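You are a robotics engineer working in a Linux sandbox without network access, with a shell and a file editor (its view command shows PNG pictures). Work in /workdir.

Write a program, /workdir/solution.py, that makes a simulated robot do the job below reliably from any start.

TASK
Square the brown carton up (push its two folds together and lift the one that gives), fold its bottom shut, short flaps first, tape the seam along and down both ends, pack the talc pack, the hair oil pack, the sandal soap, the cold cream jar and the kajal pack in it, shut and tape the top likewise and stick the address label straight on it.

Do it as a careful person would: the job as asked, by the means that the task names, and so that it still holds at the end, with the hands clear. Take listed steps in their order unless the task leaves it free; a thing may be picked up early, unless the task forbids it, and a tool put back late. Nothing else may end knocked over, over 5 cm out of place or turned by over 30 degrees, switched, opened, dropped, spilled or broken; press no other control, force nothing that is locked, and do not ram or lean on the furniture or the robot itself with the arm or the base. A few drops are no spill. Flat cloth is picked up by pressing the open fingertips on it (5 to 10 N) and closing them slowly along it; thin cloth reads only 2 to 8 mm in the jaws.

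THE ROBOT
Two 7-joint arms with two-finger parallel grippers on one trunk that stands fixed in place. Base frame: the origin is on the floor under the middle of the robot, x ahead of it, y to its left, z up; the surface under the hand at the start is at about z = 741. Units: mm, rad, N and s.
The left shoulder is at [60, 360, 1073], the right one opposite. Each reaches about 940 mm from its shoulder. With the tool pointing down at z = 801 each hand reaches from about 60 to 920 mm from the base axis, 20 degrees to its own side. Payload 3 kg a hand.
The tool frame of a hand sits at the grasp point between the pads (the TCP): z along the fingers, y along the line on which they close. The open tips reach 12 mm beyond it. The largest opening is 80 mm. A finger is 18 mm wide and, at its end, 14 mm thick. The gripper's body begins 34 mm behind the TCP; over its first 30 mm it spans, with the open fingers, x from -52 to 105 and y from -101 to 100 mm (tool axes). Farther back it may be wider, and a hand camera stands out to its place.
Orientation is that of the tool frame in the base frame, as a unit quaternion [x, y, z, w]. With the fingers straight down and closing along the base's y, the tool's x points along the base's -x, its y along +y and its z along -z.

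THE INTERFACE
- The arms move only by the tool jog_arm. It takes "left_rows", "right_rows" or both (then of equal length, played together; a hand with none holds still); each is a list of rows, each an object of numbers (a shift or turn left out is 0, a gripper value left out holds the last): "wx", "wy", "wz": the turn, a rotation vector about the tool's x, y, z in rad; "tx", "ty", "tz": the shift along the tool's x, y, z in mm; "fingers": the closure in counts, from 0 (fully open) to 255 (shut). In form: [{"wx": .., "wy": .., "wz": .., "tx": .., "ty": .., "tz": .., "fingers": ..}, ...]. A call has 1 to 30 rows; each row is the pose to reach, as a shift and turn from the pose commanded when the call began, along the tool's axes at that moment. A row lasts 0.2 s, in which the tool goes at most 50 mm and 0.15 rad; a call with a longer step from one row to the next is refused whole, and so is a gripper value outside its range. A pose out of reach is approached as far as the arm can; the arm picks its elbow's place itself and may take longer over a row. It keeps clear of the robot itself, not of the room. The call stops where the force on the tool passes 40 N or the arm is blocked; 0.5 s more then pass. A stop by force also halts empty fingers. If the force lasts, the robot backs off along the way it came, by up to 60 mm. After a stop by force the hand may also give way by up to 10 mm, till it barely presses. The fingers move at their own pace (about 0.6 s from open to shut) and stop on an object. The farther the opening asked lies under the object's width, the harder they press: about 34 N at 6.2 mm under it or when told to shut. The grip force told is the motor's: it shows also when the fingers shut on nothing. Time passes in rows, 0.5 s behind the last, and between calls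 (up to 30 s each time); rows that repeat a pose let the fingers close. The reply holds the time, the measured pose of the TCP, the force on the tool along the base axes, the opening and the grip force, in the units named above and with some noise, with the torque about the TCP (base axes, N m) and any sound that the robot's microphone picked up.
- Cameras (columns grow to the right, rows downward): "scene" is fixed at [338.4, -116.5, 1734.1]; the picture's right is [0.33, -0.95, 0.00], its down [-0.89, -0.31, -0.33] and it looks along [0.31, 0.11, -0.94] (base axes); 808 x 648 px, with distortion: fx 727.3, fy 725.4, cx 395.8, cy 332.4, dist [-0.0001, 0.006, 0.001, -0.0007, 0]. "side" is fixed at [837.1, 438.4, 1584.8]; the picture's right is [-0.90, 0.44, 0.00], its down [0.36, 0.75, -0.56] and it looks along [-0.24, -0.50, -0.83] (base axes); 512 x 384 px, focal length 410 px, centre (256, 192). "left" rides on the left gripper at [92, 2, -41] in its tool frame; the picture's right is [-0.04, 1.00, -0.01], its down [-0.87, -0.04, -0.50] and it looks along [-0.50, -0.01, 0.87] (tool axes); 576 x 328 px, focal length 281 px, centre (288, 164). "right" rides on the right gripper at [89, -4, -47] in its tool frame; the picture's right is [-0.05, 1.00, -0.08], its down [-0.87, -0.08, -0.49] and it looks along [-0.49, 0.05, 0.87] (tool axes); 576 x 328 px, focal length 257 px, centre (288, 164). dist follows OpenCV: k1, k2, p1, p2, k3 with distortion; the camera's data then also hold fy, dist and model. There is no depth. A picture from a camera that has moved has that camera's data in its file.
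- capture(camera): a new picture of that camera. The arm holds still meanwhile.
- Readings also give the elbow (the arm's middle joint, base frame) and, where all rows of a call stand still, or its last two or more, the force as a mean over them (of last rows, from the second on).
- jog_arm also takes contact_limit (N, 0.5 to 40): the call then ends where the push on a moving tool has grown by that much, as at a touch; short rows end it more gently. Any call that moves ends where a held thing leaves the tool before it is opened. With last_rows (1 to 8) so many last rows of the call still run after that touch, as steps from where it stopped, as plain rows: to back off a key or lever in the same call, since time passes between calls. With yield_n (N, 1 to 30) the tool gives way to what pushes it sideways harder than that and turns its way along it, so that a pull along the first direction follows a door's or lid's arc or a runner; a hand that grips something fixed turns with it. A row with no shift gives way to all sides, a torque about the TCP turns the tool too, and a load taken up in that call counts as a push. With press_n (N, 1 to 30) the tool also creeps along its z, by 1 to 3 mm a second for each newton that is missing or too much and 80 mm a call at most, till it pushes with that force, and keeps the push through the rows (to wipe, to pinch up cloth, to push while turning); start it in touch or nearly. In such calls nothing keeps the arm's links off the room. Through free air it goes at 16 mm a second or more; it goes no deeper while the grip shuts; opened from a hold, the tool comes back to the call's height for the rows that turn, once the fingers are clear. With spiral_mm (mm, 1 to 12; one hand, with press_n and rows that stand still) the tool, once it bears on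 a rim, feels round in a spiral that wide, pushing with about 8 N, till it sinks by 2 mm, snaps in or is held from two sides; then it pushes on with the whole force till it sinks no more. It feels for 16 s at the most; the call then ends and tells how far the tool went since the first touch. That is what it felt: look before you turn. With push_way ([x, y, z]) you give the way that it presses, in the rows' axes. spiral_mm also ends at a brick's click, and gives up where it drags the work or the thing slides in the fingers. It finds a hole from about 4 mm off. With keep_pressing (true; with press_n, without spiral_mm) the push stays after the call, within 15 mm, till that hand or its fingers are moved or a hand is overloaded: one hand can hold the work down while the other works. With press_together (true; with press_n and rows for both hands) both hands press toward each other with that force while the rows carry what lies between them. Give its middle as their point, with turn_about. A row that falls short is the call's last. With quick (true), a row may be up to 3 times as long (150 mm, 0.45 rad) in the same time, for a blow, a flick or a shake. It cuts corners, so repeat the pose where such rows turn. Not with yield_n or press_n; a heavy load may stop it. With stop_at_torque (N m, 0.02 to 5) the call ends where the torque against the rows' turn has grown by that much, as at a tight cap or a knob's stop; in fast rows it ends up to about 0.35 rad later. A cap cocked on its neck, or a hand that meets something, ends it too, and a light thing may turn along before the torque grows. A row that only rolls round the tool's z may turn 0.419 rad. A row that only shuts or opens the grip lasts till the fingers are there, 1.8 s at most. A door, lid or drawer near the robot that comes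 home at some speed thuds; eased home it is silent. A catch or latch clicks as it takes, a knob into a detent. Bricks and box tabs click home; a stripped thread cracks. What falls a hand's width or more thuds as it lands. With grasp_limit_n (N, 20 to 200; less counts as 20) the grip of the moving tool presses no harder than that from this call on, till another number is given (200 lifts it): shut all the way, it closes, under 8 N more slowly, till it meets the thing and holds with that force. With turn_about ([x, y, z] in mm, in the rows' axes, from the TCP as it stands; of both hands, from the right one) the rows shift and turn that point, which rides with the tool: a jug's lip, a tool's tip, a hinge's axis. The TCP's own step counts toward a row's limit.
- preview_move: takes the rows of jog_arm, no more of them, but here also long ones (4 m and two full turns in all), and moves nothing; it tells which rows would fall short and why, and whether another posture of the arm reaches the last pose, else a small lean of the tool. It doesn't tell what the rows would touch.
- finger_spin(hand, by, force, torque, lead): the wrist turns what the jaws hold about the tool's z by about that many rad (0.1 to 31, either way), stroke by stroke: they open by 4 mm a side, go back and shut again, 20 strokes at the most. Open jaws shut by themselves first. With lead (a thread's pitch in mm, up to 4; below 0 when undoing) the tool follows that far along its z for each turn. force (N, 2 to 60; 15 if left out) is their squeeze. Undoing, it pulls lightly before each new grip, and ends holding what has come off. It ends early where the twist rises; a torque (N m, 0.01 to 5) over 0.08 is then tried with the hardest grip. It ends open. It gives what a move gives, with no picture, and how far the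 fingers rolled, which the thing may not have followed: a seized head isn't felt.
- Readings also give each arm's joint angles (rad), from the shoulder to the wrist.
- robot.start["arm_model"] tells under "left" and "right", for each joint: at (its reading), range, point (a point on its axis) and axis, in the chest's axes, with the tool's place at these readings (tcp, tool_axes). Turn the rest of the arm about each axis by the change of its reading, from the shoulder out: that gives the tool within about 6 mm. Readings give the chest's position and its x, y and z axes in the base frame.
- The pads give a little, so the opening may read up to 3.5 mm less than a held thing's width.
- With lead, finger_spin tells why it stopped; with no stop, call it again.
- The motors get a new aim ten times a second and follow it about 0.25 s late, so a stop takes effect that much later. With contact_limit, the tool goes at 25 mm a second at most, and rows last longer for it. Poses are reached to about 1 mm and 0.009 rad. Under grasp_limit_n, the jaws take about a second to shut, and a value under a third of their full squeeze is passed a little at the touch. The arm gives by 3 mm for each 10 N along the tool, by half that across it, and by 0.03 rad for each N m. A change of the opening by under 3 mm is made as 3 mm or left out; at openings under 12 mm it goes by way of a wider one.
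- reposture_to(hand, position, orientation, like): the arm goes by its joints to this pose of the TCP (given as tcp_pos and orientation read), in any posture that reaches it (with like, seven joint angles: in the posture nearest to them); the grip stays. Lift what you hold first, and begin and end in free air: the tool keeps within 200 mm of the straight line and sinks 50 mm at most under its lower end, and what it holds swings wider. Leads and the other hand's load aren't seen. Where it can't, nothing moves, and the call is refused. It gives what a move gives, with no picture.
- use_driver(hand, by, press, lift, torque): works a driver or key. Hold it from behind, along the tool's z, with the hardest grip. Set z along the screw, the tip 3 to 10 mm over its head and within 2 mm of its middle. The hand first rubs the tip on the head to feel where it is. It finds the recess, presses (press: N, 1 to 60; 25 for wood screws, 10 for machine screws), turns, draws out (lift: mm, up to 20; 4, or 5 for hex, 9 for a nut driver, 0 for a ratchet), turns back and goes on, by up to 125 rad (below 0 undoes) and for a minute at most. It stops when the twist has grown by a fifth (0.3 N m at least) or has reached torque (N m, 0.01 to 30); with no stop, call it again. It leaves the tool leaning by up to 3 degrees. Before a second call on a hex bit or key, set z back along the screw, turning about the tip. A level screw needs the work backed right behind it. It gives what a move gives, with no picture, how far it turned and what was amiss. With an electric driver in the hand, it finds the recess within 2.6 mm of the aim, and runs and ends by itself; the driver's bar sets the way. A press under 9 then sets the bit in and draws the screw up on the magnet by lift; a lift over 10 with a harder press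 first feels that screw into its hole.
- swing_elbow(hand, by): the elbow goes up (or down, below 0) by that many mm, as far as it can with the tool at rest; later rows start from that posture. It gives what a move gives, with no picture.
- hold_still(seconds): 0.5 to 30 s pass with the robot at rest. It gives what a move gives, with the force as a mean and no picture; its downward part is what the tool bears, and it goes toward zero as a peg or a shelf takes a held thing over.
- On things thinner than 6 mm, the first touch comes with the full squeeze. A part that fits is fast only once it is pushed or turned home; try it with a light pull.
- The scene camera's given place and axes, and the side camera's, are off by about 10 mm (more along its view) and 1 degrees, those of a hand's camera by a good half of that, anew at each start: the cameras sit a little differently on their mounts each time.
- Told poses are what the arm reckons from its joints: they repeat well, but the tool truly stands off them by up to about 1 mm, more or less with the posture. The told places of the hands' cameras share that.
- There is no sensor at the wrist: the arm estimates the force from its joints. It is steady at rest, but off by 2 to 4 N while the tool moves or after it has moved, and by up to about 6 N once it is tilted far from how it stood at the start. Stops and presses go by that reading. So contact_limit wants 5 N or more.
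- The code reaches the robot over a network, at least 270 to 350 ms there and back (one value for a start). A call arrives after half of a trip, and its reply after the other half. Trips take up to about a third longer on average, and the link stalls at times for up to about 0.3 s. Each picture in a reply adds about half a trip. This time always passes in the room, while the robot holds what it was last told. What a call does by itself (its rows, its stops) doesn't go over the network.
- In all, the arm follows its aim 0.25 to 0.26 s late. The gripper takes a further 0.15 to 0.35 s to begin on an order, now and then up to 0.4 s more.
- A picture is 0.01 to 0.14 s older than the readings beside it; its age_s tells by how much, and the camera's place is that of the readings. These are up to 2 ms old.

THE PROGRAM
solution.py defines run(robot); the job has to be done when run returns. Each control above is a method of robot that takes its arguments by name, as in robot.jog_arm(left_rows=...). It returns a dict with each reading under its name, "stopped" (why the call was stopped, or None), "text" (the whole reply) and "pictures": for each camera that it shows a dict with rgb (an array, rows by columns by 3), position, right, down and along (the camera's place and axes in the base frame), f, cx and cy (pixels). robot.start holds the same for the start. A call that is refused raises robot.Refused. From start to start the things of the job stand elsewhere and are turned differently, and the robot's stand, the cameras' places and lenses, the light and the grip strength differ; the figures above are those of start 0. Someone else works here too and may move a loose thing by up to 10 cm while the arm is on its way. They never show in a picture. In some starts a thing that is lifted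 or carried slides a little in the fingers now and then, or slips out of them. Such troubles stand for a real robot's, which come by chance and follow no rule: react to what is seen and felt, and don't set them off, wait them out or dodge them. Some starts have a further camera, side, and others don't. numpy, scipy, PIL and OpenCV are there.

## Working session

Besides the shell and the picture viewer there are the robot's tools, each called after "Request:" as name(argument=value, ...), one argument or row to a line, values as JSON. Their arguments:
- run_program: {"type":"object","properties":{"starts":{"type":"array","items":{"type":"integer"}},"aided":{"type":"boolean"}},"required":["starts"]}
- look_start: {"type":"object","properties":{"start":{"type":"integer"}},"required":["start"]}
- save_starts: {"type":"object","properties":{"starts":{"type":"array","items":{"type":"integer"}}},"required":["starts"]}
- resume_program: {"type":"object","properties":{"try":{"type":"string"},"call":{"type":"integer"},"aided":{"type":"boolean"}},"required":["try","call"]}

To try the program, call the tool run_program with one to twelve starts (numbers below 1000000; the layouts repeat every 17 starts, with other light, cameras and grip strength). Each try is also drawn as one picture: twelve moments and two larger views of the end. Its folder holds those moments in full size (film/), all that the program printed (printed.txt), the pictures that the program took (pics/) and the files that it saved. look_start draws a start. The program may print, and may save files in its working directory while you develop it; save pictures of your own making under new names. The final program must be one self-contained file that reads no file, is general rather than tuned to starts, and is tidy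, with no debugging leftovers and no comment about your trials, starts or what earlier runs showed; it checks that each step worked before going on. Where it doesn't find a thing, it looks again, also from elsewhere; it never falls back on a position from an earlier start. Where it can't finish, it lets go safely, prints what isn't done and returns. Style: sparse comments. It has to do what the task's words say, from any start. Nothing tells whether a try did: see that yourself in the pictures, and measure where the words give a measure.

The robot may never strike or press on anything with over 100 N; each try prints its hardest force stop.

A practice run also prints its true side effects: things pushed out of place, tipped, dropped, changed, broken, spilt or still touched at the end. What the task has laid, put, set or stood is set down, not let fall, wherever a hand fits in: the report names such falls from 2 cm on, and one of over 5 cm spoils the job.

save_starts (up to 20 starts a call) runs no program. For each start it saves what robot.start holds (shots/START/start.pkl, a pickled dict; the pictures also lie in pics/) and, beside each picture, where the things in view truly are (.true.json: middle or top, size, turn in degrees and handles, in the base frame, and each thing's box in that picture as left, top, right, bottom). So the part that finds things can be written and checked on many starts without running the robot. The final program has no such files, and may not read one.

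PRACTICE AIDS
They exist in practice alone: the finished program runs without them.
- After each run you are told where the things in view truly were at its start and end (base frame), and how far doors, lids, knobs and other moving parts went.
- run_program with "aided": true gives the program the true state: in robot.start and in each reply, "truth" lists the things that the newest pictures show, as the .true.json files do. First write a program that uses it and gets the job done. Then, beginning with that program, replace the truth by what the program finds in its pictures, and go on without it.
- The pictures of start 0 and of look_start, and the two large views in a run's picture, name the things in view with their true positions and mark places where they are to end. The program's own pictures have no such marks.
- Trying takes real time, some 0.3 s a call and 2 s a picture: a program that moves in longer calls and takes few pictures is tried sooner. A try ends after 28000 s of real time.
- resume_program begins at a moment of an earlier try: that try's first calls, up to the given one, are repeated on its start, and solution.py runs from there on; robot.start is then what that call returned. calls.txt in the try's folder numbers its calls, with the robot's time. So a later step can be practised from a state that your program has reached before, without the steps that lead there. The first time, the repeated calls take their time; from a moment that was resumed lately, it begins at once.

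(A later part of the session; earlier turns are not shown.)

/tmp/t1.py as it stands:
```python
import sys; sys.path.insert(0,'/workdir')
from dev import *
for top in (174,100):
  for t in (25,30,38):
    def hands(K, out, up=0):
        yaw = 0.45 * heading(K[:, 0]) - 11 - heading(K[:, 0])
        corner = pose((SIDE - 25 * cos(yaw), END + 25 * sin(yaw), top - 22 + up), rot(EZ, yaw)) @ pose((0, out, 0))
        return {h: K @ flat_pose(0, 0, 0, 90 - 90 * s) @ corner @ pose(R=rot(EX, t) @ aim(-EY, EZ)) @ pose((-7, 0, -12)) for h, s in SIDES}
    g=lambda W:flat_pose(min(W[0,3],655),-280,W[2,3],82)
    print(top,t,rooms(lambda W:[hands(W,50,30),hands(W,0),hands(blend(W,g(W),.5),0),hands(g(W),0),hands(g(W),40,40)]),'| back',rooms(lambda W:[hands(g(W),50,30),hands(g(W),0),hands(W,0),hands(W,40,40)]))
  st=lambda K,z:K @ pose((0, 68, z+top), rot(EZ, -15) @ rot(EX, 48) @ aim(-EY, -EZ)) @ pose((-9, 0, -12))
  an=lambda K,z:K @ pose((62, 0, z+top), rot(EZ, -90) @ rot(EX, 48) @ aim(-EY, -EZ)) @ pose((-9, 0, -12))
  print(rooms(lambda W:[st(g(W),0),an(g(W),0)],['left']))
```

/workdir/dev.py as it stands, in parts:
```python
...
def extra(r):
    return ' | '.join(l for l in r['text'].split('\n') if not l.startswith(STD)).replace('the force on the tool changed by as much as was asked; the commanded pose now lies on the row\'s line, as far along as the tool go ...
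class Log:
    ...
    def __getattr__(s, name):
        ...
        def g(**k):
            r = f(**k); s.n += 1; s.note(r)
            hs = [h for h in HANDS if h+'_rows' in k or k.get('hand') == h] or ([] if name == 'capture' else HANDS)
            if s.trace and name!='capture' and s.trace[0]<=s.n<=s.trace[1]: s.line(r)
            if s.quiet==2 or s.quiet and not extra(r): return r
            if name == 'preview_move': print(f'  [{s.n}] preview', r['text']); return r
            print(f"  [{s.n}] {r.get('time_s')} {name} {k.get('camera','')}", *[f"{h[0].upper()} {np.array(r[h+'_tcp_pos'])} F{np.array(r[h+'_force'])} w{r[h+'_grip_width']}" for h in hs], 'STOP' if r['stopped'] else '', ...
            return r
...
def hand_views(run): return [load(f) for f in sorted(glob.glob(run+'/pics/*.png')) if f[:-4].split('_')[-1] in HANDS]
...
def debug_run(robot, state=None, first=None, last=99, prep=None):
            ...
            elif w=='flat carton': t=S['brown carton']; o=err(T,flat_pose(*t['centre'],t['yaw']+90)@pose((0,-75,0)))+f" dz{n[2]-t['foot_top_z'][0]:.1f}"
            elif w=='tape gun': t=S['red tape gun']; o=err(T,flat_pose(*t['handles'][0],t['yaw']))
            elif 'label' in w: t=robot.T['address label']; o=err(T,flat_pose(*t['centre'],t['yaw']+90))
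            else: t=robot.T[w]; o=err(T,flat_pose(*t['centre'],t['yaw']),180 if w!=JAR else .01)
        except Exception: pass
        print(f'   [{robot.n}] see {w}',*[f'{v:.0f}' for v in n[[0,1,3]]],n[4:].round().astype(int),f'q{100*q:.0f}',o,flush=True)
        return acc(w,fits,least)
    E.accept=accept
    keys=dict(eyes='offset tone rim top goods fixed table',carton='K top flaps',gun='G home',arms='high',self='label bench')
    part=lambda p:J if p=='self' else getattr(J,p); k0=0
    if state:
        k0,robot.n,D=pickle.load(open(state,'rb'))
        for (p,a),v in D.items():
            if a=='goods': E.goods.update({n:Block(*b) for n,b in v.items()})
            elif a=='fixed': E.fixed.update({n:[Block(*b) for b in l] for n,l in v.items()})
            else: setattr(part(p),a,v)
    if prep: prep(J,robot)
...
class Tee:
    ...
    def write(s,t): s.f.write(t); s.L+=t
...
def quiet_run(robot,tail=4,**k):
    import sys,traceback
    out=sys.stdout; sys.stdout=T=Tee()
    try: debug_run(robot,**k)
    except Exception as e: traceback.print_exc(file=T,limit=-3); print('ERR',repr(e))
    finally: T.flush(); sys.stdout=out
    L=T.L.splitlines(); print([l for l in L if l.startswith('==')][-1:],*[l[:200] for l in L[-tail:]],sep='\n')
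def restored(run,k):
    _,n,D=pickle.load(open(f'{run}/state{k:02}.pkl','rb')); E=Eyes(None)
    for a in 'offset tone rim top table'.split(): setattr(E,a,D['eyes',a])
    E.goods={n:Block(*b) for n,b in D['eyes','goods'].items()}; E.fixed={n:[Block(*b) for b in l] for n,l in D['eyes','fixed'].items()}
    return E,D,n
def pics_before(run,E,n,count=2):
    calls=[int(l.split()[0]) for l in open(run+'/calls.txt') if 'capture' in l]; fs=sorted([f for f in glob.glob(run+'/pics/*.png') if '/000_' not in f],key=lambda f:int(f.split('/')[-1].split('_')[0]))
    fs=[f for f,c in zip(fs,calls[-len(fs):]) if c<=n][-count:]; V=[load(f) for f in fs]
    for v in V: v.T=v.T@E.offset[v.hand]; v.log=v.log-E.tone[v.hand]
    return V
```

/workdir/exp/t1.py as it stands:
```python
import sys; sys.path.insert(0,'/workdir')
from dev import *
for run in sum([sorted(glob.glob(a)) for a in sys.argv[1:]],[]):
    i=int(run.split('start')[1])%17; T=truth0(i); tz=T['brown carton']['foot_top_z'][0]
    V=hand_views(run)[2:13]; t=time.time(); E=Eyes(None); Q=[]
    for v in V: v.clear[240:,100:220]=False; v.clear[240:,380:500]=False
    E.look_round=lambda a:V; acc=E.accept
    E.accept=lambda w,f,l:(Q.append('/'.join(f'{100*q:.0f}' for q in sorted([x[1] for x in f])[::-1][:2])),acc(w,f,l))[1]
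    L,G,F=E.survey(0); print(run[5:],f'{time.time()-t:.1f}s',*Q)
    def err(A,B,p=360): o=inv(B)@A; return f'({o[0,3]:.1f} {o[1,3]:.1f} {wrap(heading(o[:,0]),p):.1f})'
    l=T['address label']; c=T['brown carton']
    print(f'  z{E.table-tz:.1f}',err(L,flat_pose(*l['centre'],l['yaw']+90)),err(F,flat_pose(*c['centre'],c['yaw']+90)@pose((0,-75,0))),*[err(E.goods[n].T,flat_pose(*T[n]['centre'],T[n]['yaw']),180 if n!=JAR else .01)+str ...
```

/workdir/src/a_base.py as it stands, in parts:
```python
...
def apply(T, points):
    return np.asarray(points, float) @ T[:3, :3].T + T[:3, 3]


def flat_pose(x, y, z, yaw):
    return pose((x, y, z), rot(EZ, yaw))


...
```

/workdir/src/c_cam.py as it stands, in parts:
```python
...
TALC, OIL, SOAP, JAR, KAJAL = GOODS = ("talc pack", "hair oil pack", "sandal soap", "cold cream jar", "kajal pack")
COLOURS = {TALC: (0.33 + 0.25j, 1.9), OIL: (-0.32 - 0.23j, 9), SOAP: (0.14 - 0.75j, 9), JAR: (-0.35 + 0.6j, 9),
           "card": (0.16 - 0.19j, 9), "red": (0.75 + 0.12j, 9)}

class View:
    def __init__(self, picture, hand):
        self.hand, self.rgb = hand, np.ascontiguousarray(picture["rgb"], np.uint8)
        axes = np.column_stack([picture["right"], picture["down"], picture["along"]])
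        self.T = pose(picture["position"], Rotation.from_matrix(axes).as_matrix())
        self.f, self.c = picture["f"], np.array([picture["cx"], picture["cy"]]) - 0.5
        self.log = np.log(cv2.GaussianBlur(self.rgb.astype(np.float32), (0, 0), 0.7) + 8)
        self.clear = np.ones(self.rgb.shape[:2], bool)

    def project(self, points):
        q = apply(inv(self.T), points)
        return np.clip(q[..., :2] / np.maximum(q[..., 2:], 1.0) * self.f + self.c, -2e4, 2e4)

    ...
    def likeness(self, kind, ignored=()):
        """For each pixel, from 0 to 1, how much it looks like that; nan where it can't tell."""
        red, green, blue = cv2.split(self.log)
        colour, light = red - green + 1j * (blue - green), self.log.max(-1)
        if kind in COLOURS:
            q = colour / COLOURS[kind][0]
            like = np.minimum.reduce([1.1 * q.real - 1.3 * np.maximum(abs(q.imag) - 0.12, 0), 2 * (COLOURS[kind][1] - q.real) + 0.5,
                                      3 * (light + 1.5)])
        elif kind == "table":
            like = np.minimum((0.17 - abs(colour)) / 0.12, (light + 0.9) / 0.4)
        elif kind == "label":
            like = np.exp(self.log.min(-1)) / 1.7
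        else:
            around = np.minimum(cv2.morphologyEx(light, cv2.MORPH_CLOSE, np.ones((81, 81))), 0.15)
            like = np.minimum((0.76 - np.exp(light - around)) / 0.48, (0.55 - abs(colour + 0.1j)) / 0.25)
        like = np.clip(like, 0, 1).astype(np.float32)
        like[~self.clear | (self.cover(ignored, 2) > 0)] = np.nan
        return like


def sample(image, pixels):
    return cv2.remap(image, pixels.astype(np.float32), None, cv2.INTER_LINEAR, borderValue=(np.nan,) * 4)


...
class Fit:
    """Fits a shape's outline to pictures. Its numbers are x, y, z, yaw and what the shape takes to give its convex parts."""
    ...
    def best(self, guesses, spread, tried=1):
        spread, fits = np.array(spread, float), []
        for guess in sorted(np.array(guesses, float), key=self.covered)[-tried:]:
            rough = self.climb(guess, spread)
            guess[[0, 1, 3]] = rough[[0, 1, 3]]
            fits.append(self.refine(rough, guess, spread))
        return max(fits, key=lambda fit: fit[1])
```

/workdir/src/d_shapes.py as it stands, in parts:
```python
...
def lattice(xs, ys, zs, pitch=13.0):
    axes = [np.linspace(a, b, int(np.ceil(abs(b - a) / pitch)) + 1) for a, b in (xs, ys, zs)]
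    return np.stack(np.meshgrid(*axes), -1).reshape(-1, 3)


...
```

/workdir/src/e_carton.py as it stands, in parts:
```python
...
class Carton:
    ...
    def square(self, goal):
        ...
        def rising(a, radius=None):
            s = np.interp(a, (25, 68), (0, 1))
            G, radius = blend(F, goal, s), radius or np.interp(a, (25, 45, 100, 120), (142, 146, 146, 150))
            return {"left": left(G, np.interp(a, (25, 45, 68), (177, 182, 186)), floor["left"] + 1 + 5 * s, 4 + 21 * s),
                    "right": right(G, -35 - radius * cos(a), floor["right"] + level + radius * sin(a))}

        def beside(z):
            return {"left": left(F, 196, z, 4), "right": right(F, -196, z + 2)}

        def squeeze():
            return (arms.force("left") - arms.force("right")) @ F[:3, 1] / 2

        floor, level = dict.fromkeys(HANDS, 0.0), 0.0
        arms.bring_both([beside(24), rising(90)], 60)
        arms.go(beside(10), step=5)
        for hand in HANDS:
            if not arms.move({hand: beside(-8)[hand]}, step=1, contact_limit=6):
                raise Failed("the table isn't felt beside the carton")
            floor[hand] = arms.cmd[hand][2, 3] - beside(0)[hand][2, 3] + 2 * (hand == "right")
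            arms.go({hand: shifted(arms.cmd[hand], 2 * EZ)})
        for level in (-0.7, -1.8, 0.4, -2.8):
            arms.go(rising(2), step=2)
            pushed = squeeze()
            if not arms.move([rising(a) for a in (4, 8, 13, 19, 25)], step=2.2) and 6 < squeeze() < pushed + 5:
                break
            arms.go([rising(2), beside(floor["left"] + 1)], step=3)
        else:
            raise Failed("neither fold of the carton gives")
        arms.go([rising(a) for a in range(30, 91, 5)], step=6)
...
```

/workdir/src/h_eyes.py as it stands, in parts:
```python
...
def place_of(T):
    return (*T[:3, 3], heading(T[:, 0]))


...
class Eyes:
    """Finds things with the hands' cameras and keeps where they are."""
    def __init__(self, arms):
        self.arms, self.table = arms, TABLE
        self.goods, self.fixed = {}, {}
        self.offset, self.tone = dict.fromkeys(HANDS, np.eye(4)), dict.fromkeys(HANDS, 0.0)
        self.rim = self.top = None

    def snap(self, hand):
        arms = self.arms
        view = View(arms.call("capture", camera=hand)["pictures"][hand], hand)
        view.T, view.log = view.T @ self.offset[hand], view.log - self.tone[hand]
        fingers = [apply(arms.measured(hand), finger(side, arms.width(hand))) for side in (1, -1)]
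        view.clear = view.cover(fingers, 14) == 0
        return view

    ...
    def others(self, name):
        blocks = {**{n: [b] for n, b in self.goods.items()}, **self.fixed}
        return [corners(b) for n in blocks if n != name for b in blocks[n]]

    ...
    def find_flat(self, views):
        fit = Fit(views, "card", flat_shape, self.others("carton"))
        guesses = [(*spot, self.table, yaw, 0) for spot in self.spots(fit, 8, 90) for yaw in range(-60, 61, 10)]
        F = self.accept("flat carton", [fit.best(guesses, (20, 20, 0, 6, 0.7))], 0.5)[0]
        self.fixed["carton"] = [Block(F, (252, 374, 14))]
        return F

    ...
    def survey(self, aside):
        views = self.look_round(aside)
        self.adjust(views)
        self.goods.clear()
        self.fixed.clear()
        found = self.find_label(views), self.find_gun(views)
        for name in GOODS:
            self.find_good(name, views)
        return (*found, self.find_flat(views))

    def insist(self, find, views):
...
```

```bash
cd /workdir && python - <<'E'
s=open('/workdir/src/e_carton.py').read()
s=s.replace('''np.interp(a, (25, 45, 68), (177, 182, 186)), floor["left"] + 1 + 5 * s,''','''np.interp(a, (8, 25, 45, 68), (push, 177, 182, 186)), floor["left"] - 0.7 + 7 * s,''')
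s=s.replace("floor, level = dict.fromkeys(HANDS, 0.0), 0.0","floor, level, push = dict.fromkeys(HANDS, 0.0), 0.0, 177")
s=s.replace(''' + 2 * (hand == "right")''','')
s=s.replace("for level in (-0.7, -1.8, 0.4, -2.8):","for level, push in ((0.2, 175), (-0.6, 169), (1, 169), (-1.5, 166)):")
open('/workdir/src/e_carton.py','w').write(s)

s=open('/workdir/src/c_cam.py').read()
s=s.replace("(0, 0), 0.7) + 8)","(0, 0), 0.9) + 3)")
s=s.replace('''        self.clear = np.ones(self.rgb.shape[:2], bool)
''','''        self.clear, self.colours = np.ones(self.rgb.shape[:2], bool), COLOURS
''')
a=s.index("        red, green, blue = cv2.split"); b=s.index('        elif kind == "table"')
s=s[:a]+'''        colour, light = colour_of(self.log), self.log.max(-1)
        if kind in COLOURS:
            q = colour / self.colours[kind]
            like = np.minimum(1.2 * q.real - 1.3 * np.maximum(abs(q.imag) - 0.15, 0), 3 * (light + 2))
            if kind == TALC:
                like = np.minimum(like, 4.3 - 2 * q.real)
'''+s[b:]
a=s.index("COLOURS = "); b=s.index("class View")
s=s[:a]+'''COLOURS = {TALC: 0.35 + 0.26j, OIL: -0.36 - 0.26j, SOAP: 0.14 - 0.82j, JAR: -0.4 + 0.66j, "card": 0.17 - 0.21j, "red": 0.85 + 0.14j}


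def colour_of(log):
    return log[..., 0] - log[..., 1] + 1j * (log[..., 2] - log[..., 1])


'''+s[b:]
open('/workdir/src/c_cam.py','w').write(s)

s=open('/workdir/src/h_eyes.py').read()
s=s.replace('''        self.rim = self.top = None
''','''        self.colours = {hand: dict(COLOURS) for hand in HANDS}
        self.rim = self.top = None
''')
s=s.replace('''view.T, view.log = view.T @ self.offset[hand], view.log - self.tone[hand]''','''view.T, view.log, view.colours = view.T @ self.offset[hand], view.log - self.tone[hand], self.colours[hand]''')
s=s.replace('''        return (*found, self.find_flat(views))
''','''        F = self.find_flat(views)
        for hand in HANDS:
            card = apply(F, lattice((-100, 100), (-160, 160), (9, 9)))[None]
            logs = np.hstack([sample(view.log, view.project(card)) for view in views if view.hand == hand])
            self.colours[hand]["card"] = colour_of(np.nanmedian(logs[0], 0))
        return (*found, F)
''')
open('/workdir/src/h_eyes.py','w').write(s)
s=open('/workdir/dev.py').read()
s=s.replace("eyes='offset tone rim","eyes='colours offset tone rim").replace("v.log=v.log-E.tone[v.hand]","v.log=v.log-E.tone[v.hand]; v.colours=E.colours[v.hand]").replace("for a in 'offset tone rim top table'.split(): setattr(E,a,D['eyes',a])","for a in 'colours offset tone rim top table'.split(): setattr(E,a,D.get(('eyes',a),E.colours))")
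open('/workdir/dev.py','w').write(s)
E
sed -i "s/print(run\[5:\],f'{time.time()-t:.1f}s',\*Q)/print(run[5:],*[f'{c[\"card\"]:.2f}' for c in E.colours.values()],*Q)/" exp/t1.py
python exp/t1.py 'runs/073_*' 'runs/074_*'
cat > exp/t2.py <<'E'
import sys; sys.path.insert(0,'/workdir')
from dev import *
run='runs/074_start104'; V=hand_views(run)[2:13]; E0=Eyes(None); E0.look_round=lambda a:V; E0.survey(0)
for k,fl in ((4,[0]*4),(5,[48,88]*2),(7,[0]*4),(8,[-35,0]*2)):
    E,D,n=restored(run,k); E.tone,E.colours=E0.tone,E0.colours; V=pics_before(run,E,n); t=time.time()
    for U in (V,V[:1],V[1:]):
        f=Fit(U,'card',standing_shape,E.others('carton')); print(k,*f.best([(*place_of(D['carton','K']@flat_pose(10,-10,0,4)),D['carton','top'],0,*fl)],(15,15,0,6,0,1.5,12,12,12,12)),round(time.time()-t,1))
E
python exp/t2.py
```

```text
073_start100 0.20-0.32j 0.18-0.26j 94/4 94/17 100/76 97/97 100/36 95/0 80/48 92
  z1.4 (-0.1 -0.5 -0.4) (1.0 0.0 -0.0) (-0.4 0.0 -0.5)[1 0 1] (0.2 -0.5 0.5)[0 0 0] (0.2 -0.4 0.5)[0 0 0] (-0.5 -0.5 -0.0)[-2 -2 -2] (-0.6 -1.3 -0.6)[-2  1  0]
073_start103 0.16-0.19j 0.12-0.19j 84/5 90/8 100/78 98/98 98/52 99/0 97/97 93
  z0.9 (-1.1 0.5 0.0) (0.1 1.4 0.3) (-1.6 -1.3 -0.0)[-1  0 -1] (-0.3 1.7 0.1)[-2 -1  0] (-0.9 0.0 -0.1)[-1 -1  0] (0.7 0.9 0.0)[-2 -2 -1] (-0.3 -0.7 0.5)[-1 -1 -1]
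073_start104 0.18-0.08j 0.20-0.13j 100/5 90/8 97/47 74/0 81/59 98/2 89/88 88
  z-1.2 (-0.3 -0.5 -0.0) (0.1 0.2 0.1) (1.7 0.1 0.9)[ 0 -1  2] (-0.9 0.6 0.0)[-1  0  2] (0.3 0.8 0.0)[-2 -2  1] (1.1 -1.2 -0.0)[-2 -2 -1] (-1.1 0.0 0.2)[-2  0  0]
073_start113 0.13-0.19j 0.13-0.22j 94/4 93/6 94/43 96/96 100/51 100/0 96/96 90
  z0.1 (0.6 -0.5 -0.2) (0.6 -0.0 0.1) (-0.4 0.7 -0.2)[0 0 0] (-0.3 -0.1 -0.2)[-1 -1  0] (0.2 1.1 -0.1)[-1 -1 -1] (-0.2 -0.5 0.0)[-1 -1 -1] (-0.4 0.3 0.2)[-1 -1 -2]
074_start104 0.18-0.08j 0.20-0.13j 100/21 86/9 98/47 88/0 90/69 95/0 96/96 86
  z-0.2 (0.1 -0.1 0.1) (0.7 0.6 -0.0) (0.8 0.2 0.1)[0 0 1] (-0.7 2.1 0.0)[0 1 1] (0.9 0.1 -1.0)[-1 -3  1] (1.3 -1.1 -0.0)[-1 -1 -1] (-1.1 -0.5 0.3)[-2  0  0]
074_start113 0.13-0.18j 0.14-0.21j 96/3 90/10 97/48 96/96 100/49 100/0 96/96 94
  z0.3 (0.5 -0.2 0.0) (0.5 -0.1 0.1) (-0.4 0.5 -0.2)[0 0 0] (-0.3 -0.4 -0.2)[-1 -2  0] (-0.1 0.9 0.0)[-1 -1  0] (-0.1 -0.2 0.0)[ 0  0 -1] (-0.6 0.3 0.2)[-1 -1 -1]
074_start13 0.20-0.14j 0.22-0.22j 98/3 94/12 99/40 80/80 84/50 98/0 89/89 94
  z1.4 (0.3 -0.5 0.3) (-0.0 -0.7 -0.2) (-0.0 -0.3 0.3)[0 1 1] (-0.3 0.0 0.5)[-2  0  1] (-0.3 -1.5 -0.1)[-1 -2  1] (1.0 0.1 -0.0)[-2 -2 -1] (0.6 0.9 0.1)[ 0 -1  0]
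4 [ 657.6 -240.   729.9    8.   174.    -0.1    0.2    1.4    1.1    1.7] 0.7521614 0.1
4 [ 658.7 -240.7  729.9    8.1  174.    -0.6    1.1    0.4    1.6    0. ] 0.87261146 0.2
4 [ 657.8 -238.5  729.9    7.4  174.    -0.5   -0.3    0.    -0.1    0.3] 0.84431136 0.3
5 [ 654.6 -240.3  729.9    6.7  174.    -0.1   44.1   87.1   47.    88. ] 0.8360324 0.1
5 [ 654.6 -241.8  729.9    6.8  174.     0.    52.8   88.    52.7   88. ] 0.7963801 0.2
5 [ 654.8 -239.4  729.9    6.5  174.    -0.2   44.4   89.3   46.6   88. ] 0.90510947 0.3
7 [ 644.5 -239.4  729.9   92.1  100.     0.2    1.7    1.     2.7    0.2] 0.9044454 0.1
7 [ 644.6 -239.9  729.9   92.4  100.     0.6    1.5    1.9    0.     0.9] 0.95108694 0.2
7 [ 644.2 -238.3  729.9   91.9  100.     0.3    2.4    0.8    0.4   -0.5] 0.9385965 0.3
8 [ 643.6 -242.1  729.9   92.1  100.    -1.   -34.7    2.3  -35.     1.1] 0.66161615 0.1
8 [ 645.7 -244.3  729.9   92.   100.     0.1  -36.5    2.5  -44.3    1. ] 0.90782416 0.2
8 [ 642.3 -240.2  729.9   91.5  100.     0.3  -40.9    1.   -36.     0.6] 0.9602761 0.3
```

```bash
cd /workdir && cat > solution.py <<'E'
import sys; sys.path.insert(0,'/workdir')
from dev import *
def run(robot): quiet_run(robot,1)
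E
cp solution.py exp/full.py
python - <<'E'
s=open('/workdir/dev.py').read()
s=s.replace("if s.quiet==2 or s.quiet and not extra(r): return r","if s.quiet==2 or s.quiet and extra(r) in ('','heard: rip'): return r")
open('/workdir/dev.py','w').write(s)
E
```

```text
(no output)
```

Request:
run_program(
  starts=[13,104,113,34,37,39],
  aided=true,
)

```text
start 13: the program ran to its end; ended at 206 s after 100 calls; force stops 1, the hardest at 40 N; side effects: the hand isn't clear of parcel; picture: runs/077_start13/film.png
truly, at the start (base frame, mm): brown carton middle [754.0, -189.0, 735.0], turned -78.0 degrees; talc pack middle [846.0, -1.0, 747.0], turned -8.0 degrees; brown carton inside top [713.0, -198.0, 811.0], turned -78.0 degrees; hair oil pack middle [584.0, 14.0, 750.0], turned 125.0 degrees; sandal soap middle [597.0, 115.0, 746.0], turned 62.0 degrees; cold cream jar middle [683.0, 210.0, 751.0], turned -65.0 degrees; kajal pack middle [746.0, -17.0, 742.0], turned -84.0 degrees; address label middle [827.0, 122.0, 808.0], turned -84.0 degrees; brown carton front bottom flap middle [670.0, -207.0, 735.0], turned to 0.0 degrees (shut 90.0, open 0.0); brown carton left bottom flap middle [666.0, -172.0, 741.0], turned to 0.0 degrees (shut 90.0, open 0.0); brown carton back bottom flap middle [701.0, -353.0, 744.0], turned to 0.0 degrees (shut 90.0, open 0.0); brown carton right bottom flap middle [712.0, -387.0, 737.0], turned to -0.0 degrees (shut 90.0, open 0.0); label feeder middle [853.0, 125.0, 770.0], turned -84.0 degrees; brown carton left wall middle [747.0, -155.0, 741.0], turned to 2.0 degrees (shut 90.0, open 0.0); brown carton back wall middle [785.0, -336.0, 744.0], turned to 178.0 degrees (shut 90.0, open 0.0); brown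 carton left top flap middle [828.0, -138.0, 741.0], turned to 0.0 degrees (shut 90.0, open 0.0)
truly, at the end (base frame, mm): brown carton middle [681.0, -261.0, 735.0], turned -79.0 degrees; talc pack middle [846.0, -1.0, 747.0], turned -8.0 degrees; brown carton inside top [640.0, -268.0, 811.0], turned -79.0 degrees; hair oil pack middle [584.0, 14.0, 750.0], turned 125.0 degrees; sandal soap middle [597.0, 115.0, 746.0], turned 62.0 degrees; cold cream jar middle [683.0, 210.0, 751.0], turned -65.0 degrees; kajal pack middle [719.0, 20.0, 742.0], turned -155.0 degrees; address label middle [827.0, 122.0, 808.0], turned -84.0 degrees; brown carton left wall middle [675.0, -226.0, 744.0], turned to 4.4 degrees (shut 90.0, open 0.0); brown carton back wall middle [709.0, -408.0, 750.0], turned to 175.6 degrees (shut 90.0, open 0.0); brown carton left top flap middle [756.0, -211.0, 744.0], turned to -0.0 degrees (shut 90.0, open 0.0); brown carton left bottom flap middle [594.0, -241.0, 744.0], turned to 0.0 degrees (shut 90.0, open 0.0); brown carton back bottom flap middle [624.0, -423.0, 750.0], turned to 0.1 degrees (shut 90.0, open 0.0); brown carton back top flap middle [794.0, -392.0, 750.0], turned to 0.0 degrees (shut 90.0, open 0.0); brown carton front top flap middle [766.0, -245.0, 735.0], turned to 0.4 degrees (shut 90.0, open 0.0); brown carton front bottom flap middle [597.0, -276.0, 735.0], turned to 0.4 degrees (shut 90.0, open 0.0)
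truly, parts that move: brown carton front bottom flap turns from 90 (shut) to 0 (open) degrees: 0 at the start, 0 to 0.4 on the way, 0.4 at the end; brown carton left bottom flap turns from 90 (shut) to 0 (open) degrees: 0 at the start, 0 to 0 on the way, 0 at the end; brown carton back bottom flap turns from 90 (shut) to 0 (open) degrees: 0 at the start, 0 to 0.1 on the way, 0.1 at the end; brown carton right bottom flap turns from 90 (shut) to 0 (open) degrees: -0 at the start, -0 to -0 on the way, -0 at the end; brown carton left wall turns from 90 (shut) to 0 (open) degrees: 2 at the start, 2 to 4.4 on the way, 4.4 at the end; brown carton back wall turns from 90 (shut) to 0 (open) degrees: 178 at the start, 175.6 to 178 on the way, 175.6 at the end; brown carton left top flap turns from 90 (shut) to 0 (open) degrees: 0 at the start, 0 to 0 on the way, -0 at the end; brown carton front top flap turns from 90 (shut) to 0 (open) degrees: 0 at the start, 0 to 0.4 on the way, 0.4 at the end
['== 2 square the carton up [44] 92s real 64']
ERR Failed('a move was stopped: stopped in row 6 (left hand): the force on the tool passed its limit at 40 N (the readings are from after the stop); the commanded pose is now the measured one')

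start 104: the program ran to its end; ended at 170 s after 77 calls; force stops 1, the hardest at 40 N; side effects: parcel right is still touched; parcel left is still touched; picture: runs/077_start104/film.png
truly, at the start (base frame, mm): brown carton middle [727.0, -17.0, 732.0], turned -100.0 degrees; talc pack middle [886.0, 201.0, 744.0], turned -164.0 degrees; brown carton inside top [685.0, -10.0, 809.0], turned -100.0 degrees; hair oil pack middle [556.0, 155.0, 747.0], turned -70.0 degrees; sandal soap middle [542.0, 331.0, 743.0], turned 0.0 degrees; cold cream jar middle [632.0, 384.0, 748.0], turned 25.0 degrees; kajal pack middle [672.0, 253.0, 740.0], turned 150.0 degrees; address label middle [774.0, 313.0, 805.0], turned -83.0 degrees; brown carton back bottom flap middle [616.0, -150.0, 741.0], turned to 0.0 degrees (shut 90.0, open 0.0); brown carton right bottom flap middle [614.0, -185.0, 735.0], turned to -0.0 degrees (shut 90.0, open 0.0); brown carton back wall middle [701.0, -165.0, 741.0], turned to 178.0 degrees (shut 90.0, open 0.0); brown carton right wall middle [695.0, -200.0, 735.0], turned to 2.0 degrees (shut 90.0, open 0.0); brown carton front bottom flap middle [642.0, -3.0, 732.0], turned to 0.0 degrees (shut 90.0, open 0.0); brown carton left bottom flap middle [652.0, 31.0, 739.0], turned to 0.0 degrees (shut 90.0, open 0.0); brown carton left wall middle [733.0, 17.0, 739.0], turned to 2.0 degrees (shut 90.0, open 0.0); brown carton back top flap middle [786.0, -180.0, 741.0], turned to 0.0 degrees (shut 90.0, open 0.0)
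truly, at the end (base frame, mm): talc pack middle [886.0, 201.0, 744.0], turned -164.0 degrees; brown carton inside top [614.0, -193.0, 828.0], turned -82.0 degrees; hair oil pack middle [556.0, 155.0, 747.0], turned -70.0 degrees; sandal soap middle [542.0, 331.0, 743.0], turned 0.0 degrees; cold cream jar middle [632.0, 384.0, 748.0], turned 25.0 degrees; kajal pack middle [672.0, 253.0, 740.0], turned 150.0 degrees; address label middle [774.0, 313.0, 805.0], turned -83.0 degrees; brown carton right wall middle [685.0, -380.0, 789.0], turned to 2.0 degrees (shut 90.0, open 0.0); brown carton left wall middle [653.0, -165.0, 752.0], turned to 2.0 degrees (shut 90.0, open 0.0); brown carton back wall middle [680.0, -345.0, 789.0], turned to 178.0 degrees (shut 90.0, open 0.0); brown carton right bottom flap middle [603.0, -392.0, 789.0], turned to -0.0 degrees (shut 90.0, open 0.0); brown carton right top flap middle [766.0, -368.0, 789.0], turned to -0.0 degrees (shut 90.0, open 0.0); brown carton left bottom flap middle [571.0, -177.0, 752.0], turned to 0.0 degrees (shut 90.0, open 0.0); brown carton left top flap middle [734.0, -153.0, 752.0], turned to 0.0 degrees (shut 90.0, open 0.0); brown carton back bottom flap middle [594.0, -357.0, 789.0], turned to 0.0 degrees (shut 90.0, open 0.0); brown carton back top flap middle [765.0, -332.0, 789.0], turned to 0.0 degrees (shut 90.0, open 0.0)
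truly, parts that move: brown carton back bottom flap turns from 90 (shut) to 0 (open) degrees: 0 at the start, 0 to 0 on the way, 0 at the end; brown carton right bottom flap turns from 90 (shut) to 0 (open) degrees: -0 at the start, -0 to -0 on the way, -0 at the end; brown carton back wall turns from 90 (shut) to 0 (open) degrees: 178 at the start, 178 to 178 on the way, 178 at the end; brown carton right wall turns from 90 (shut) to 0 (open) degrees: 2 at the start, 2 to 2 on the way, 2 at the end; brown carton front bottom flap turns from 90 (shut) to 0 (open) degrees: 0 at the start, 0 to 0 on the way, 0 at the end; brown carton left bottom flap turns from 90 (shut) to 0 (open) degrees: 0 at the start, 0 to 0 on the way, 0 at the end; brown carton left wall turns from 90 (shut) to 0 (open) degrees: 2 at the start, 2 to 2 on the way, 2 at the end; brown carton back top flap turns from 90 (shut) to 0 (open) degrees: 0 at the start, 0 to 0 on the way, 0 at the end
['== 2 square the carton up [44] 88s real 64']
ERR Failed('a move was stopped: stopped in row 4 (left hand): the force on the tool passed its limit at 40 N (the readings are from after the stop); the commanded pose is now the measured one')

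start 113: the program ran to its end; ended at 151 s after 73 calls; force stops 1, the hardest at 40 N; side effects: parcel right is still touched; parcel left is still touched; picture: runs/077_start113/film.png
truly, at the start (base frame, mm): brown carton middle [766.0, -186.0, 735.0], turned -102.0 degrees; talc pack middle [652.0, 193.0, 749.0], turned -105.0 degrees; brown carton inside top [724.0, -178.0, 812.0], turned -102.0 degrees; hair oil pack middle [638.0, 47.0, 752.0], turned -121.0 degrees; sandal soap middle [746.0, 90.0, 748.0], turned -70.0 degrees; cold cream jar middle [760.0, 238.0, 751.0], turned 52.0 degrees; kajal pack middle [826.0, 2.0, 744.0], turned -104.0 degrees; address label middle [865.0, 155.0, 809.0], turned -71.0 degrees; brown carton back bottom flap middle [650.0, -315.0, 745.0], turned to 0.0 degrees (shut 90.0, open 0.0); brown carton right bottom flap middle [647.0, -351.0, 738.0], turned to -0.0 degrees (shut 90.0, open 0.0); brown carton front bottom flap middle [681.0, -169.0, 735.0], turned to 0.0 degrees (shut 90.0, open 0.0); brown carton left bottom flap middle [692.0, -135.0, 742.0], turned to 0.0 degrees (shut 90.0, open 0.0); brown carton back wall middle [735.0, -333.0, 745.0], turned to 178.0 degrees (shut 90.0, open 0.0); brown carton left wall middle [773.0, -152.0, 742.0], turned to 2.0 degrees (shut 90.0, open 0.0); brown carton back top flap middle [819.0, -351.0, 745.0], turned to 0.0 degrees (shut 90.0, open 0.0)
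truly, at the end (base frame, mm): brown carton middle [660.0, -250.0, 760.0], turned -83.0 degrees; talc pack middle [652.0, 193.0, 749.0], turned -105.0 degrees; brown carton inside top [616.0, -239.0, 834.0], turned -83.0 degrees; hair oil pack middle [638.0, 47.0, 752.0], turned -121.0 degrees; sandal soap middle [746.0, 90.0, 748.0], turned -70.0 degrees; cold cream jar middle [760.0, 238.0, 751.0], turned 52.0 degrees; kajal pack middle [826.0, 2.0, 744.0], turned -104.0 degrees; address label middle [865.0, 155.0, 809.0], turned -71.0 degrees; brown carton right wall middle [683.0, -429.0, 801.0], turned to 2.0 degrees (shut 90.0, open 0.0); brown carton left wall middle [655.0, -215.0, 758.0], turned to 2.0 degrees (shut 90.0, open 0.0); brown carton back wall middle [678.0, -393.0, 800.0], turned to 178.0 degrees (shut 90.0, open 0.0); brown carton right bottom flap middle [601.0, -439.0, 801.0], turned to -0.0 degrees (shut 90.0, open 0.0); brown carton left top flap middle [737.0, -204.0, 759.0], turned to 0.0 degrees (shut 90.0, open 0.0); brown carton left bottom flap middle [574.0, -225.0, 758.0], turned to 0.0 degrees (shut 90.0, open 0.0); brown carton back top flap middle [764.0, -382.0, 800.0], turned to 0.0 degrees (shut 90.0, open 0.0); brown carton back bottom flap middle [593.0, -404.0, 800.0], turned to 0.0 degrees (shut 90.0, open 0.0)
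truly, parts that move: brown carton back bottom flap turns from 90 (shut) to 0 (open) degrees: 0 at the start, 0 to 0 on the way, 0 at the end; brown carton right bottom flap turns from 90 (shut) to 0 (open) degrees: -0 at the start, -0 to -0 on the way, -0 at the end; brown carton front bottom flap turns from 90 (shut) to 0 (open) degrees: 0 at the start, 0 to 0 on the way, 0 at the end; brown carton left bottom flap turns from 90 (shut) to 0 (open) degrees: 0 at the start, 0 to 0 on the way, 0 at the end; brown carton back wall turns from 90 (shut) to 0 (open) degrees: 178 at the start, 178 to 178 on the way, 178 at the end; brown carton left wall turns from 90 (shut) to 0 (open) degrees: 2 at the start, 2 to 2 on the way, 2 at the end; brown carton back top flap turns from 90 (shut) to 0 (open) degrees: 0 at the start, 0 to 0 on the way, 0 at the end; brown carton left top flap turns from 90 (shut) to 0 (open) degrees: 0 at the start, 0 to 0 on the way, 0 at the end
['== 2 square the carton up [43] 86s real 62']
ERR Failed('a move was stopped: stopped in row 6 (left hand): the force on the tool passed its limit at 40 N (the readings are from after the stop); the commanded pose is now the measured one')

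start 34: the program ran to its end; ended at 61 s after 32 calls; force stops 0; side effects: none; picture: runs/077_start34/film.png
truly, at the start (base frame, mm): brown carton middle [653.0, -157.0, 743.0], turned -77.0 degrees; talc pack middle [709.0, 51.0, 756.0], turned -160.0 degrees; brown carton inside top [612.0, -167.0, 820.0], turned -77.0 degrees; hair oil pack middle [850.0, 19.0, 759.0], turned 152.0 degrees; sandal soap middle [587.0, 30.0, 754.0], turned -2.0 degrees; cold cream jar middle [589.0, 223.0, 757.0], turned 78.0 degrees; kajal pack middle [625.0, 121.0, 751.0], turned 98.0 degrees; address label middle [821.0, 178.0, 816.0], turned -95.0 degrees; brown carton back bottom flap middle [603.0, -323.0, 752.0], turned to 0.0 degrees (shut 90.0, open 0.0); brown carton front bottom flap middle [569.0, -177.0, 743.0], turned to 0.0 degrees (shut 90.0, open 0.0); brown carton left bottom flap middle [565.0, -142.0, 750.0], turned to 0.0 degrees (shut 90.0, open 0.0); brown carton back wall middle [687.0, -303.0, 752.0], turned to 178.0 degrees (shut 90.0, open 0.0); brown carton left wall middle [645.0, -123.0, 750.0], turned to 2.0 degrees (shut 90.0, open 0.0); brown carton back top flap middle [771.0, -284.0, 752.0], turned to 0.0 degrees (shut 90.0, open 0.0); brown carton front top flap middle [737.0, -138.0, 743.0], turned to 0.0 degrees (shut 90.0, open 0.0); brown carton left top flap middle [725.0, -104.0, 750.0], turned to 0.0 degrees (shut 90.0, open 0.0)
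truly, at the end (base frame, mm): brown carton middle [653.0, -157.0, 743.0], turned -77.0 degrees; talc pack middle [709.0, 51.0, 756.0], turned -160.0 degrees; brown carton inside top [612.0, -167.0, 820.0], turned -77.0 degrees; hair oil pack middle [850.0, 19.0, 759.0], turned 152.0 degrees; sandal soap middle [587.0, 30.0, 754.0], turned -2.0 degrees; cold cream jar middle [589.0, 223.0, 757.0], turned 78.0 degrees; kajal pack middle [625.0, 121.0, 751.0], turned 98.0 degrees; address label middle [821.0, 178.0, 816.0], turned -95.0 degrees; brown carton right bottom flap middle [615.0, -356.0, 746.0], turned to -0.0 degrees (shut 90.0, open 0.0); brown carton back bottom flap middle [603.0, -323.0, 752.0], turned to 0.0 degrees (shut 90.0, open 0.0)
truly, parts that move: brown carton back bottom flap turns from 90 (shut) to 0 (open) degrees: 0 at the start, 0 to 0 on the way, 0 at the end; brown carton front bottom flap turns from 90 (shut) to 0 (open) degrees: 0 at the start, 0 to 0 on the way, 0 at the end; brown carton left bottom flap turns from 90 (shut) to 0 (open) degrees: 0 at the start, 0 to 0 on the way, 0 at the end; brown carton back wall turns from 90 (shut) to 0 (open) degrees: 178 at the start, 178 to 178 on the way, 178 at the end; brown carton left wall turns from 90 (shut) to 0 (open) degrees: 2 at the start, 2 to 2 on the way, 2 at the end; brown carton back top flap turns from 90 (shut) to 0 (open) degrees: 0 at the start, 0 to 0 on the way, 0 at the end; brown carton front top flap turns from 90 (shut) to 0 (open) degrees: 0 at the start, 0 to 0 on the way, 0 at the end; brown carton left top flap turns from 90 (shut) to 0 (open) degrees: 0 at the start, 0 to 0 on the way, 0 at the end
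['== 0 look over the table [0] 0s real 0']
ERR Unseen("the kajal pack isn't seen")

start 37: the program ran to its end; ended at 234 s after 104 calls; force stops 1, the hardest at 40 N; side effects: parcel right is still touched; parcel left is still touched; picture: runs/077_start37/film.png
truly, at the start (base frame, mm): brown carton middle [694.0, -178.0, 748.0], turned -99.0 degrees; talc pack middle [885.0, -43.0, 761.0], turned 102.0 degrees; brown carton inside top [652.0, -172.0, 825.0], turned -99.0 degrees; hair oil pack middle [642.0, 95.0, 764.0], turned -75.0 degrees; sandal soap middle [745.0, 52.0, 760.0], turned 32.0 degrees; cold cream jar middle [572.0, 109.0, 763.0], turned -142.0 degrees; kajal pack middle [554.0, -25.0, 756.0], turned -102.0 degrees; address label middle [851.0, 180.0, 822.0], turned -93.0 degrees; brown carton back bottom flap middle [586.0, -313.0, 757.0], turned to 0.0 degrees (shut 90.0, open 0.0); brown carton back wall middle [671.0, -326.0, 757.0], turned to 178.0 degrees (shut 90.0, open 0.0); brown carton front bottom flap middle [609.0, -165.0, 748.0], turned to 0.0 degrees (shut 90.0, open 0.0); brown carton back top flap middle [756.0, -340.0, 757.0], turned to 0.0 degrees (shut 90.0, open 0.0); brown carton left bottom flap middle [618.0, -131.0, 755.0], turned to 0.0 degrees (shut 90.0, open 0.0); brown carton left wall middle [699.0, -144.0, 755.0], turned to 2.0 degrees (shut 90.0, open 0.0); brown carton front top flap middle [779.0, -192.0, 748.0], turned to 0.0 degrees (shut 90.0, open 0.0); brown carton left top flap middle [781.0, -156.0, 755.0], turned to 0.0 degrees (shut 90.0, open 0.0)
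truly, at the end (base frame, mm): brown carton middle [660.0, -238.0, 769.0], turned -84.0 degrees; talc pack middle [561.0, 200.0, 761.0], turned -180.0 degrees; brown carton inside top [616.0, -228.0, 844.0], turned -84.0 degrees; hair oil pack middle [642.0, 95.0, 764.0], turned -75.0 degrees; sandal soap middle [745.0, 52.0, 760.0], turned 32.0 degrees; cold cream jar middle [572.0, 109.0, 763.0], turned -142.0 degrees; kajal pack middle [559.0, 0.0, 756.0], turned -155.0 degrees; address label middle [851.0, 180.0, 822.0], turned -93.0 degrees; brown carton left wall middle [656.0, -203.0, 769.0], turned to 2.0 degrees (shut 90.0, open 0.0); brown carton back wall middle [675.0, -383.0, 806.0], turned to 178.0 degrees (shut 90.0, open 0.0); brown carton left bottom flap middle [574.0, -211.0, 769.0], turned to 0.0 degrees (shut 90.0, open 0.0); brown carton left top flap middle [738.0, -194.0, 769.0], turned to 0.0 degrees (shut 90.0, open 0.0); brown carton back bottom flap middle [589.0, -392.0, 806.0], turned to 0.0 degrees (shut 90.0, open 0.0); brown carton back top flap middle [760.0, -374.0, 806.0], turned to 0.0 degrees (shut 90.0, open 0.0); brown carton front bottom flap middle [574.0, -247.0, 769.0], turned to 0.0 degrees (shut 90.0, open 0.0); brown carton front top flap middle [745.0, -229.0, 769.0], turned to 0.0 degrees (shut 90.0, open 0.0)
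truly, parts that move: brown carton back bottom flap turns from 90 (shut) to 0 (open) degrees: 0 at the start, 0 to 0 on the way, 0 at the end; brown carton back wall turns from 90 (shut) to 0 (open) degrees: 178 at the start, 178 to 178 on the way, 178 at the end; brown carton front bottom flap turns from 90 (shut) to 0 (open) degrees: 0 at the start, 0 to 0 on the way, 0 at the end; brown carton back top flap turns from 90 (shut) to 0 (open) degrees: 0 at the start, 0 to 0 on the way, 0 at the end; brown carton left bottom flap turns from 90 (shut) to 0 (open) degrees: 0 at the start, 0 to 0 on the way, 0 at the end; brown carton left wall turns from 90 (shut) to 0 (open) degrees: 2 at the start, 2 to 2 on the way, 2 at the end; brown carton front top flap turns from 90 (shut) to 0 (open) degrees: 0 at the start, 0 to 0 on the way, 0 at the end; brown carton left top flap turns from 90 (shut) to 0 (open) degrees: 0 at the start, 0 to 0 on the way, 0 at the end
['== 2 square the carton up [44] 90s real 63']
ERR Failed('a move was stopped: stopped in row 4 (left hand): the force on the tool passed its limit at 40 N (the readings are from after the stop); the commanded pose is now the measured one')

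start 39: the program ran to its end; ended at 65 s after 33 calls; force stops 0; side effects: none; picture: runs/077_start39/film.png
truly, at the start (base frame, mm): brown carton middle [691.0, -49.0, 737.0], turned -92.0 degrees; talc pack middle [832.0, 181.0, 750.0], turned 18.0 degrees; brown carton inside top [649.0, -48.0, 814.0], turned -92.0 degrees; hair oil pack middle [704.0, 165.0, 753.0], turned -66.0 degrees; sandal soap middle [546.0, 186.0, 749.0], turned -97.0 degrees; cold cream jar middle [554.0, 363.0, 751.0], turned -12.0 degrees; kajal pack middle [608.0, 247.0, 745.0], turned 86.0 degrees; address label middle [777.0, 316.0, 810.0], turned -80.0 degrees; brown carton back bottom flap middle [601.0, -196.0, 746.0], turned to 0.0 degrees (shut 90.0, open 0.0); brown carton front bottom flap middle [605.0, -47.0, 737.0], turned to 0.0 degrees (shut 90.0, open 0.0); brown carton left bottom flap middle [610.0, -12.0, 743.0], turned to 0.0 degrees (shut 90.0, open 0.0); brown carton back wall middle [687.0, -199.0, 746.0], turned to 178.0 degrees (shut 90.0, open 0.0); brown carton left wall middle [692.0, -14.0, 743.0], turned to 2.0 degrees (shut 90.0, open 0.0); label feeder middle [803.0, 320.0, 773.0], turned -80.0 degrees; brown carton back top flap middle [773.0, -202.0, 746.0], turned to 0.0 degrees (shut 90.0, open 0.0); brown carton left top flap middle [775.0, -16.0, 743.0], turned to 0.0 degrees (shut 90.0, open 0.0)
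truly, at the end (base frame, mm): brown carton middle [691.0, -49.0, 737.0], turned -92.0 degrees; talc pack middle [832.0, 181.0, 750.0], turned 18.0 degrees; brown carton inside top [649.0, -48.0, 814.0], turned -92.0 degrees; hair oil pack middle [704.0, 165.0, 753.0], turned -66.0 degrees; sandal soap middle [546.0, 186.0, 749.0], turned -97.0 degrees; cold cream jar middle [554.0, 363.0, 751.0], turned -12.0 degrees; kajal pack middle [608.0, 247.0, 745.0], turned 86.0 degrees; address label middle [777.0, 316.0, 810.0], turned -80.0 degrees
truly, parts that move: brown carton back bottom flap turns from 90 (shut) to 0 (open) degrees: 0 at the start, 0 to 0 on the way, 0 at the end; brown carton front bottom flap turns from 90 (shut) to 0 (open) degrees: 0 at the start, 0 to 0 on the way, 0 at the end; brown carton left bottom flap turns from 90 (shut) to 0 (open) degrees: 0 at the start, 0 to 0 on the way, 0 at the end; brown carton back wall turns from 90 (shut) to 0 (open) degrees: 178 at the start, 178 to 178 on the way, 178 at the end; brown carton left wall turns from 90 (shut) to 0 (open) degrees: 2 at the start, 2 to 2 on the way, 2 at the end; brown carton back top flap turns from 90 (shut) to 0 (open) degrees: 0 at the start, 0 to 0 on the way, 0 at the end; brown carton left top flap turns from 90 (shut) to 0 (open) degrees: 0 at the start, 0 to 0 on the way, 0 at the end; brown carton front top flap turns from 90 (shut) to 0 (open) degrees: 0 at the start, 0 to 0 on the way, 0 at the end
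['== 0 look over the table [0] 0s real 0']
ERR Unseen("the tape gun isn't seen")
```

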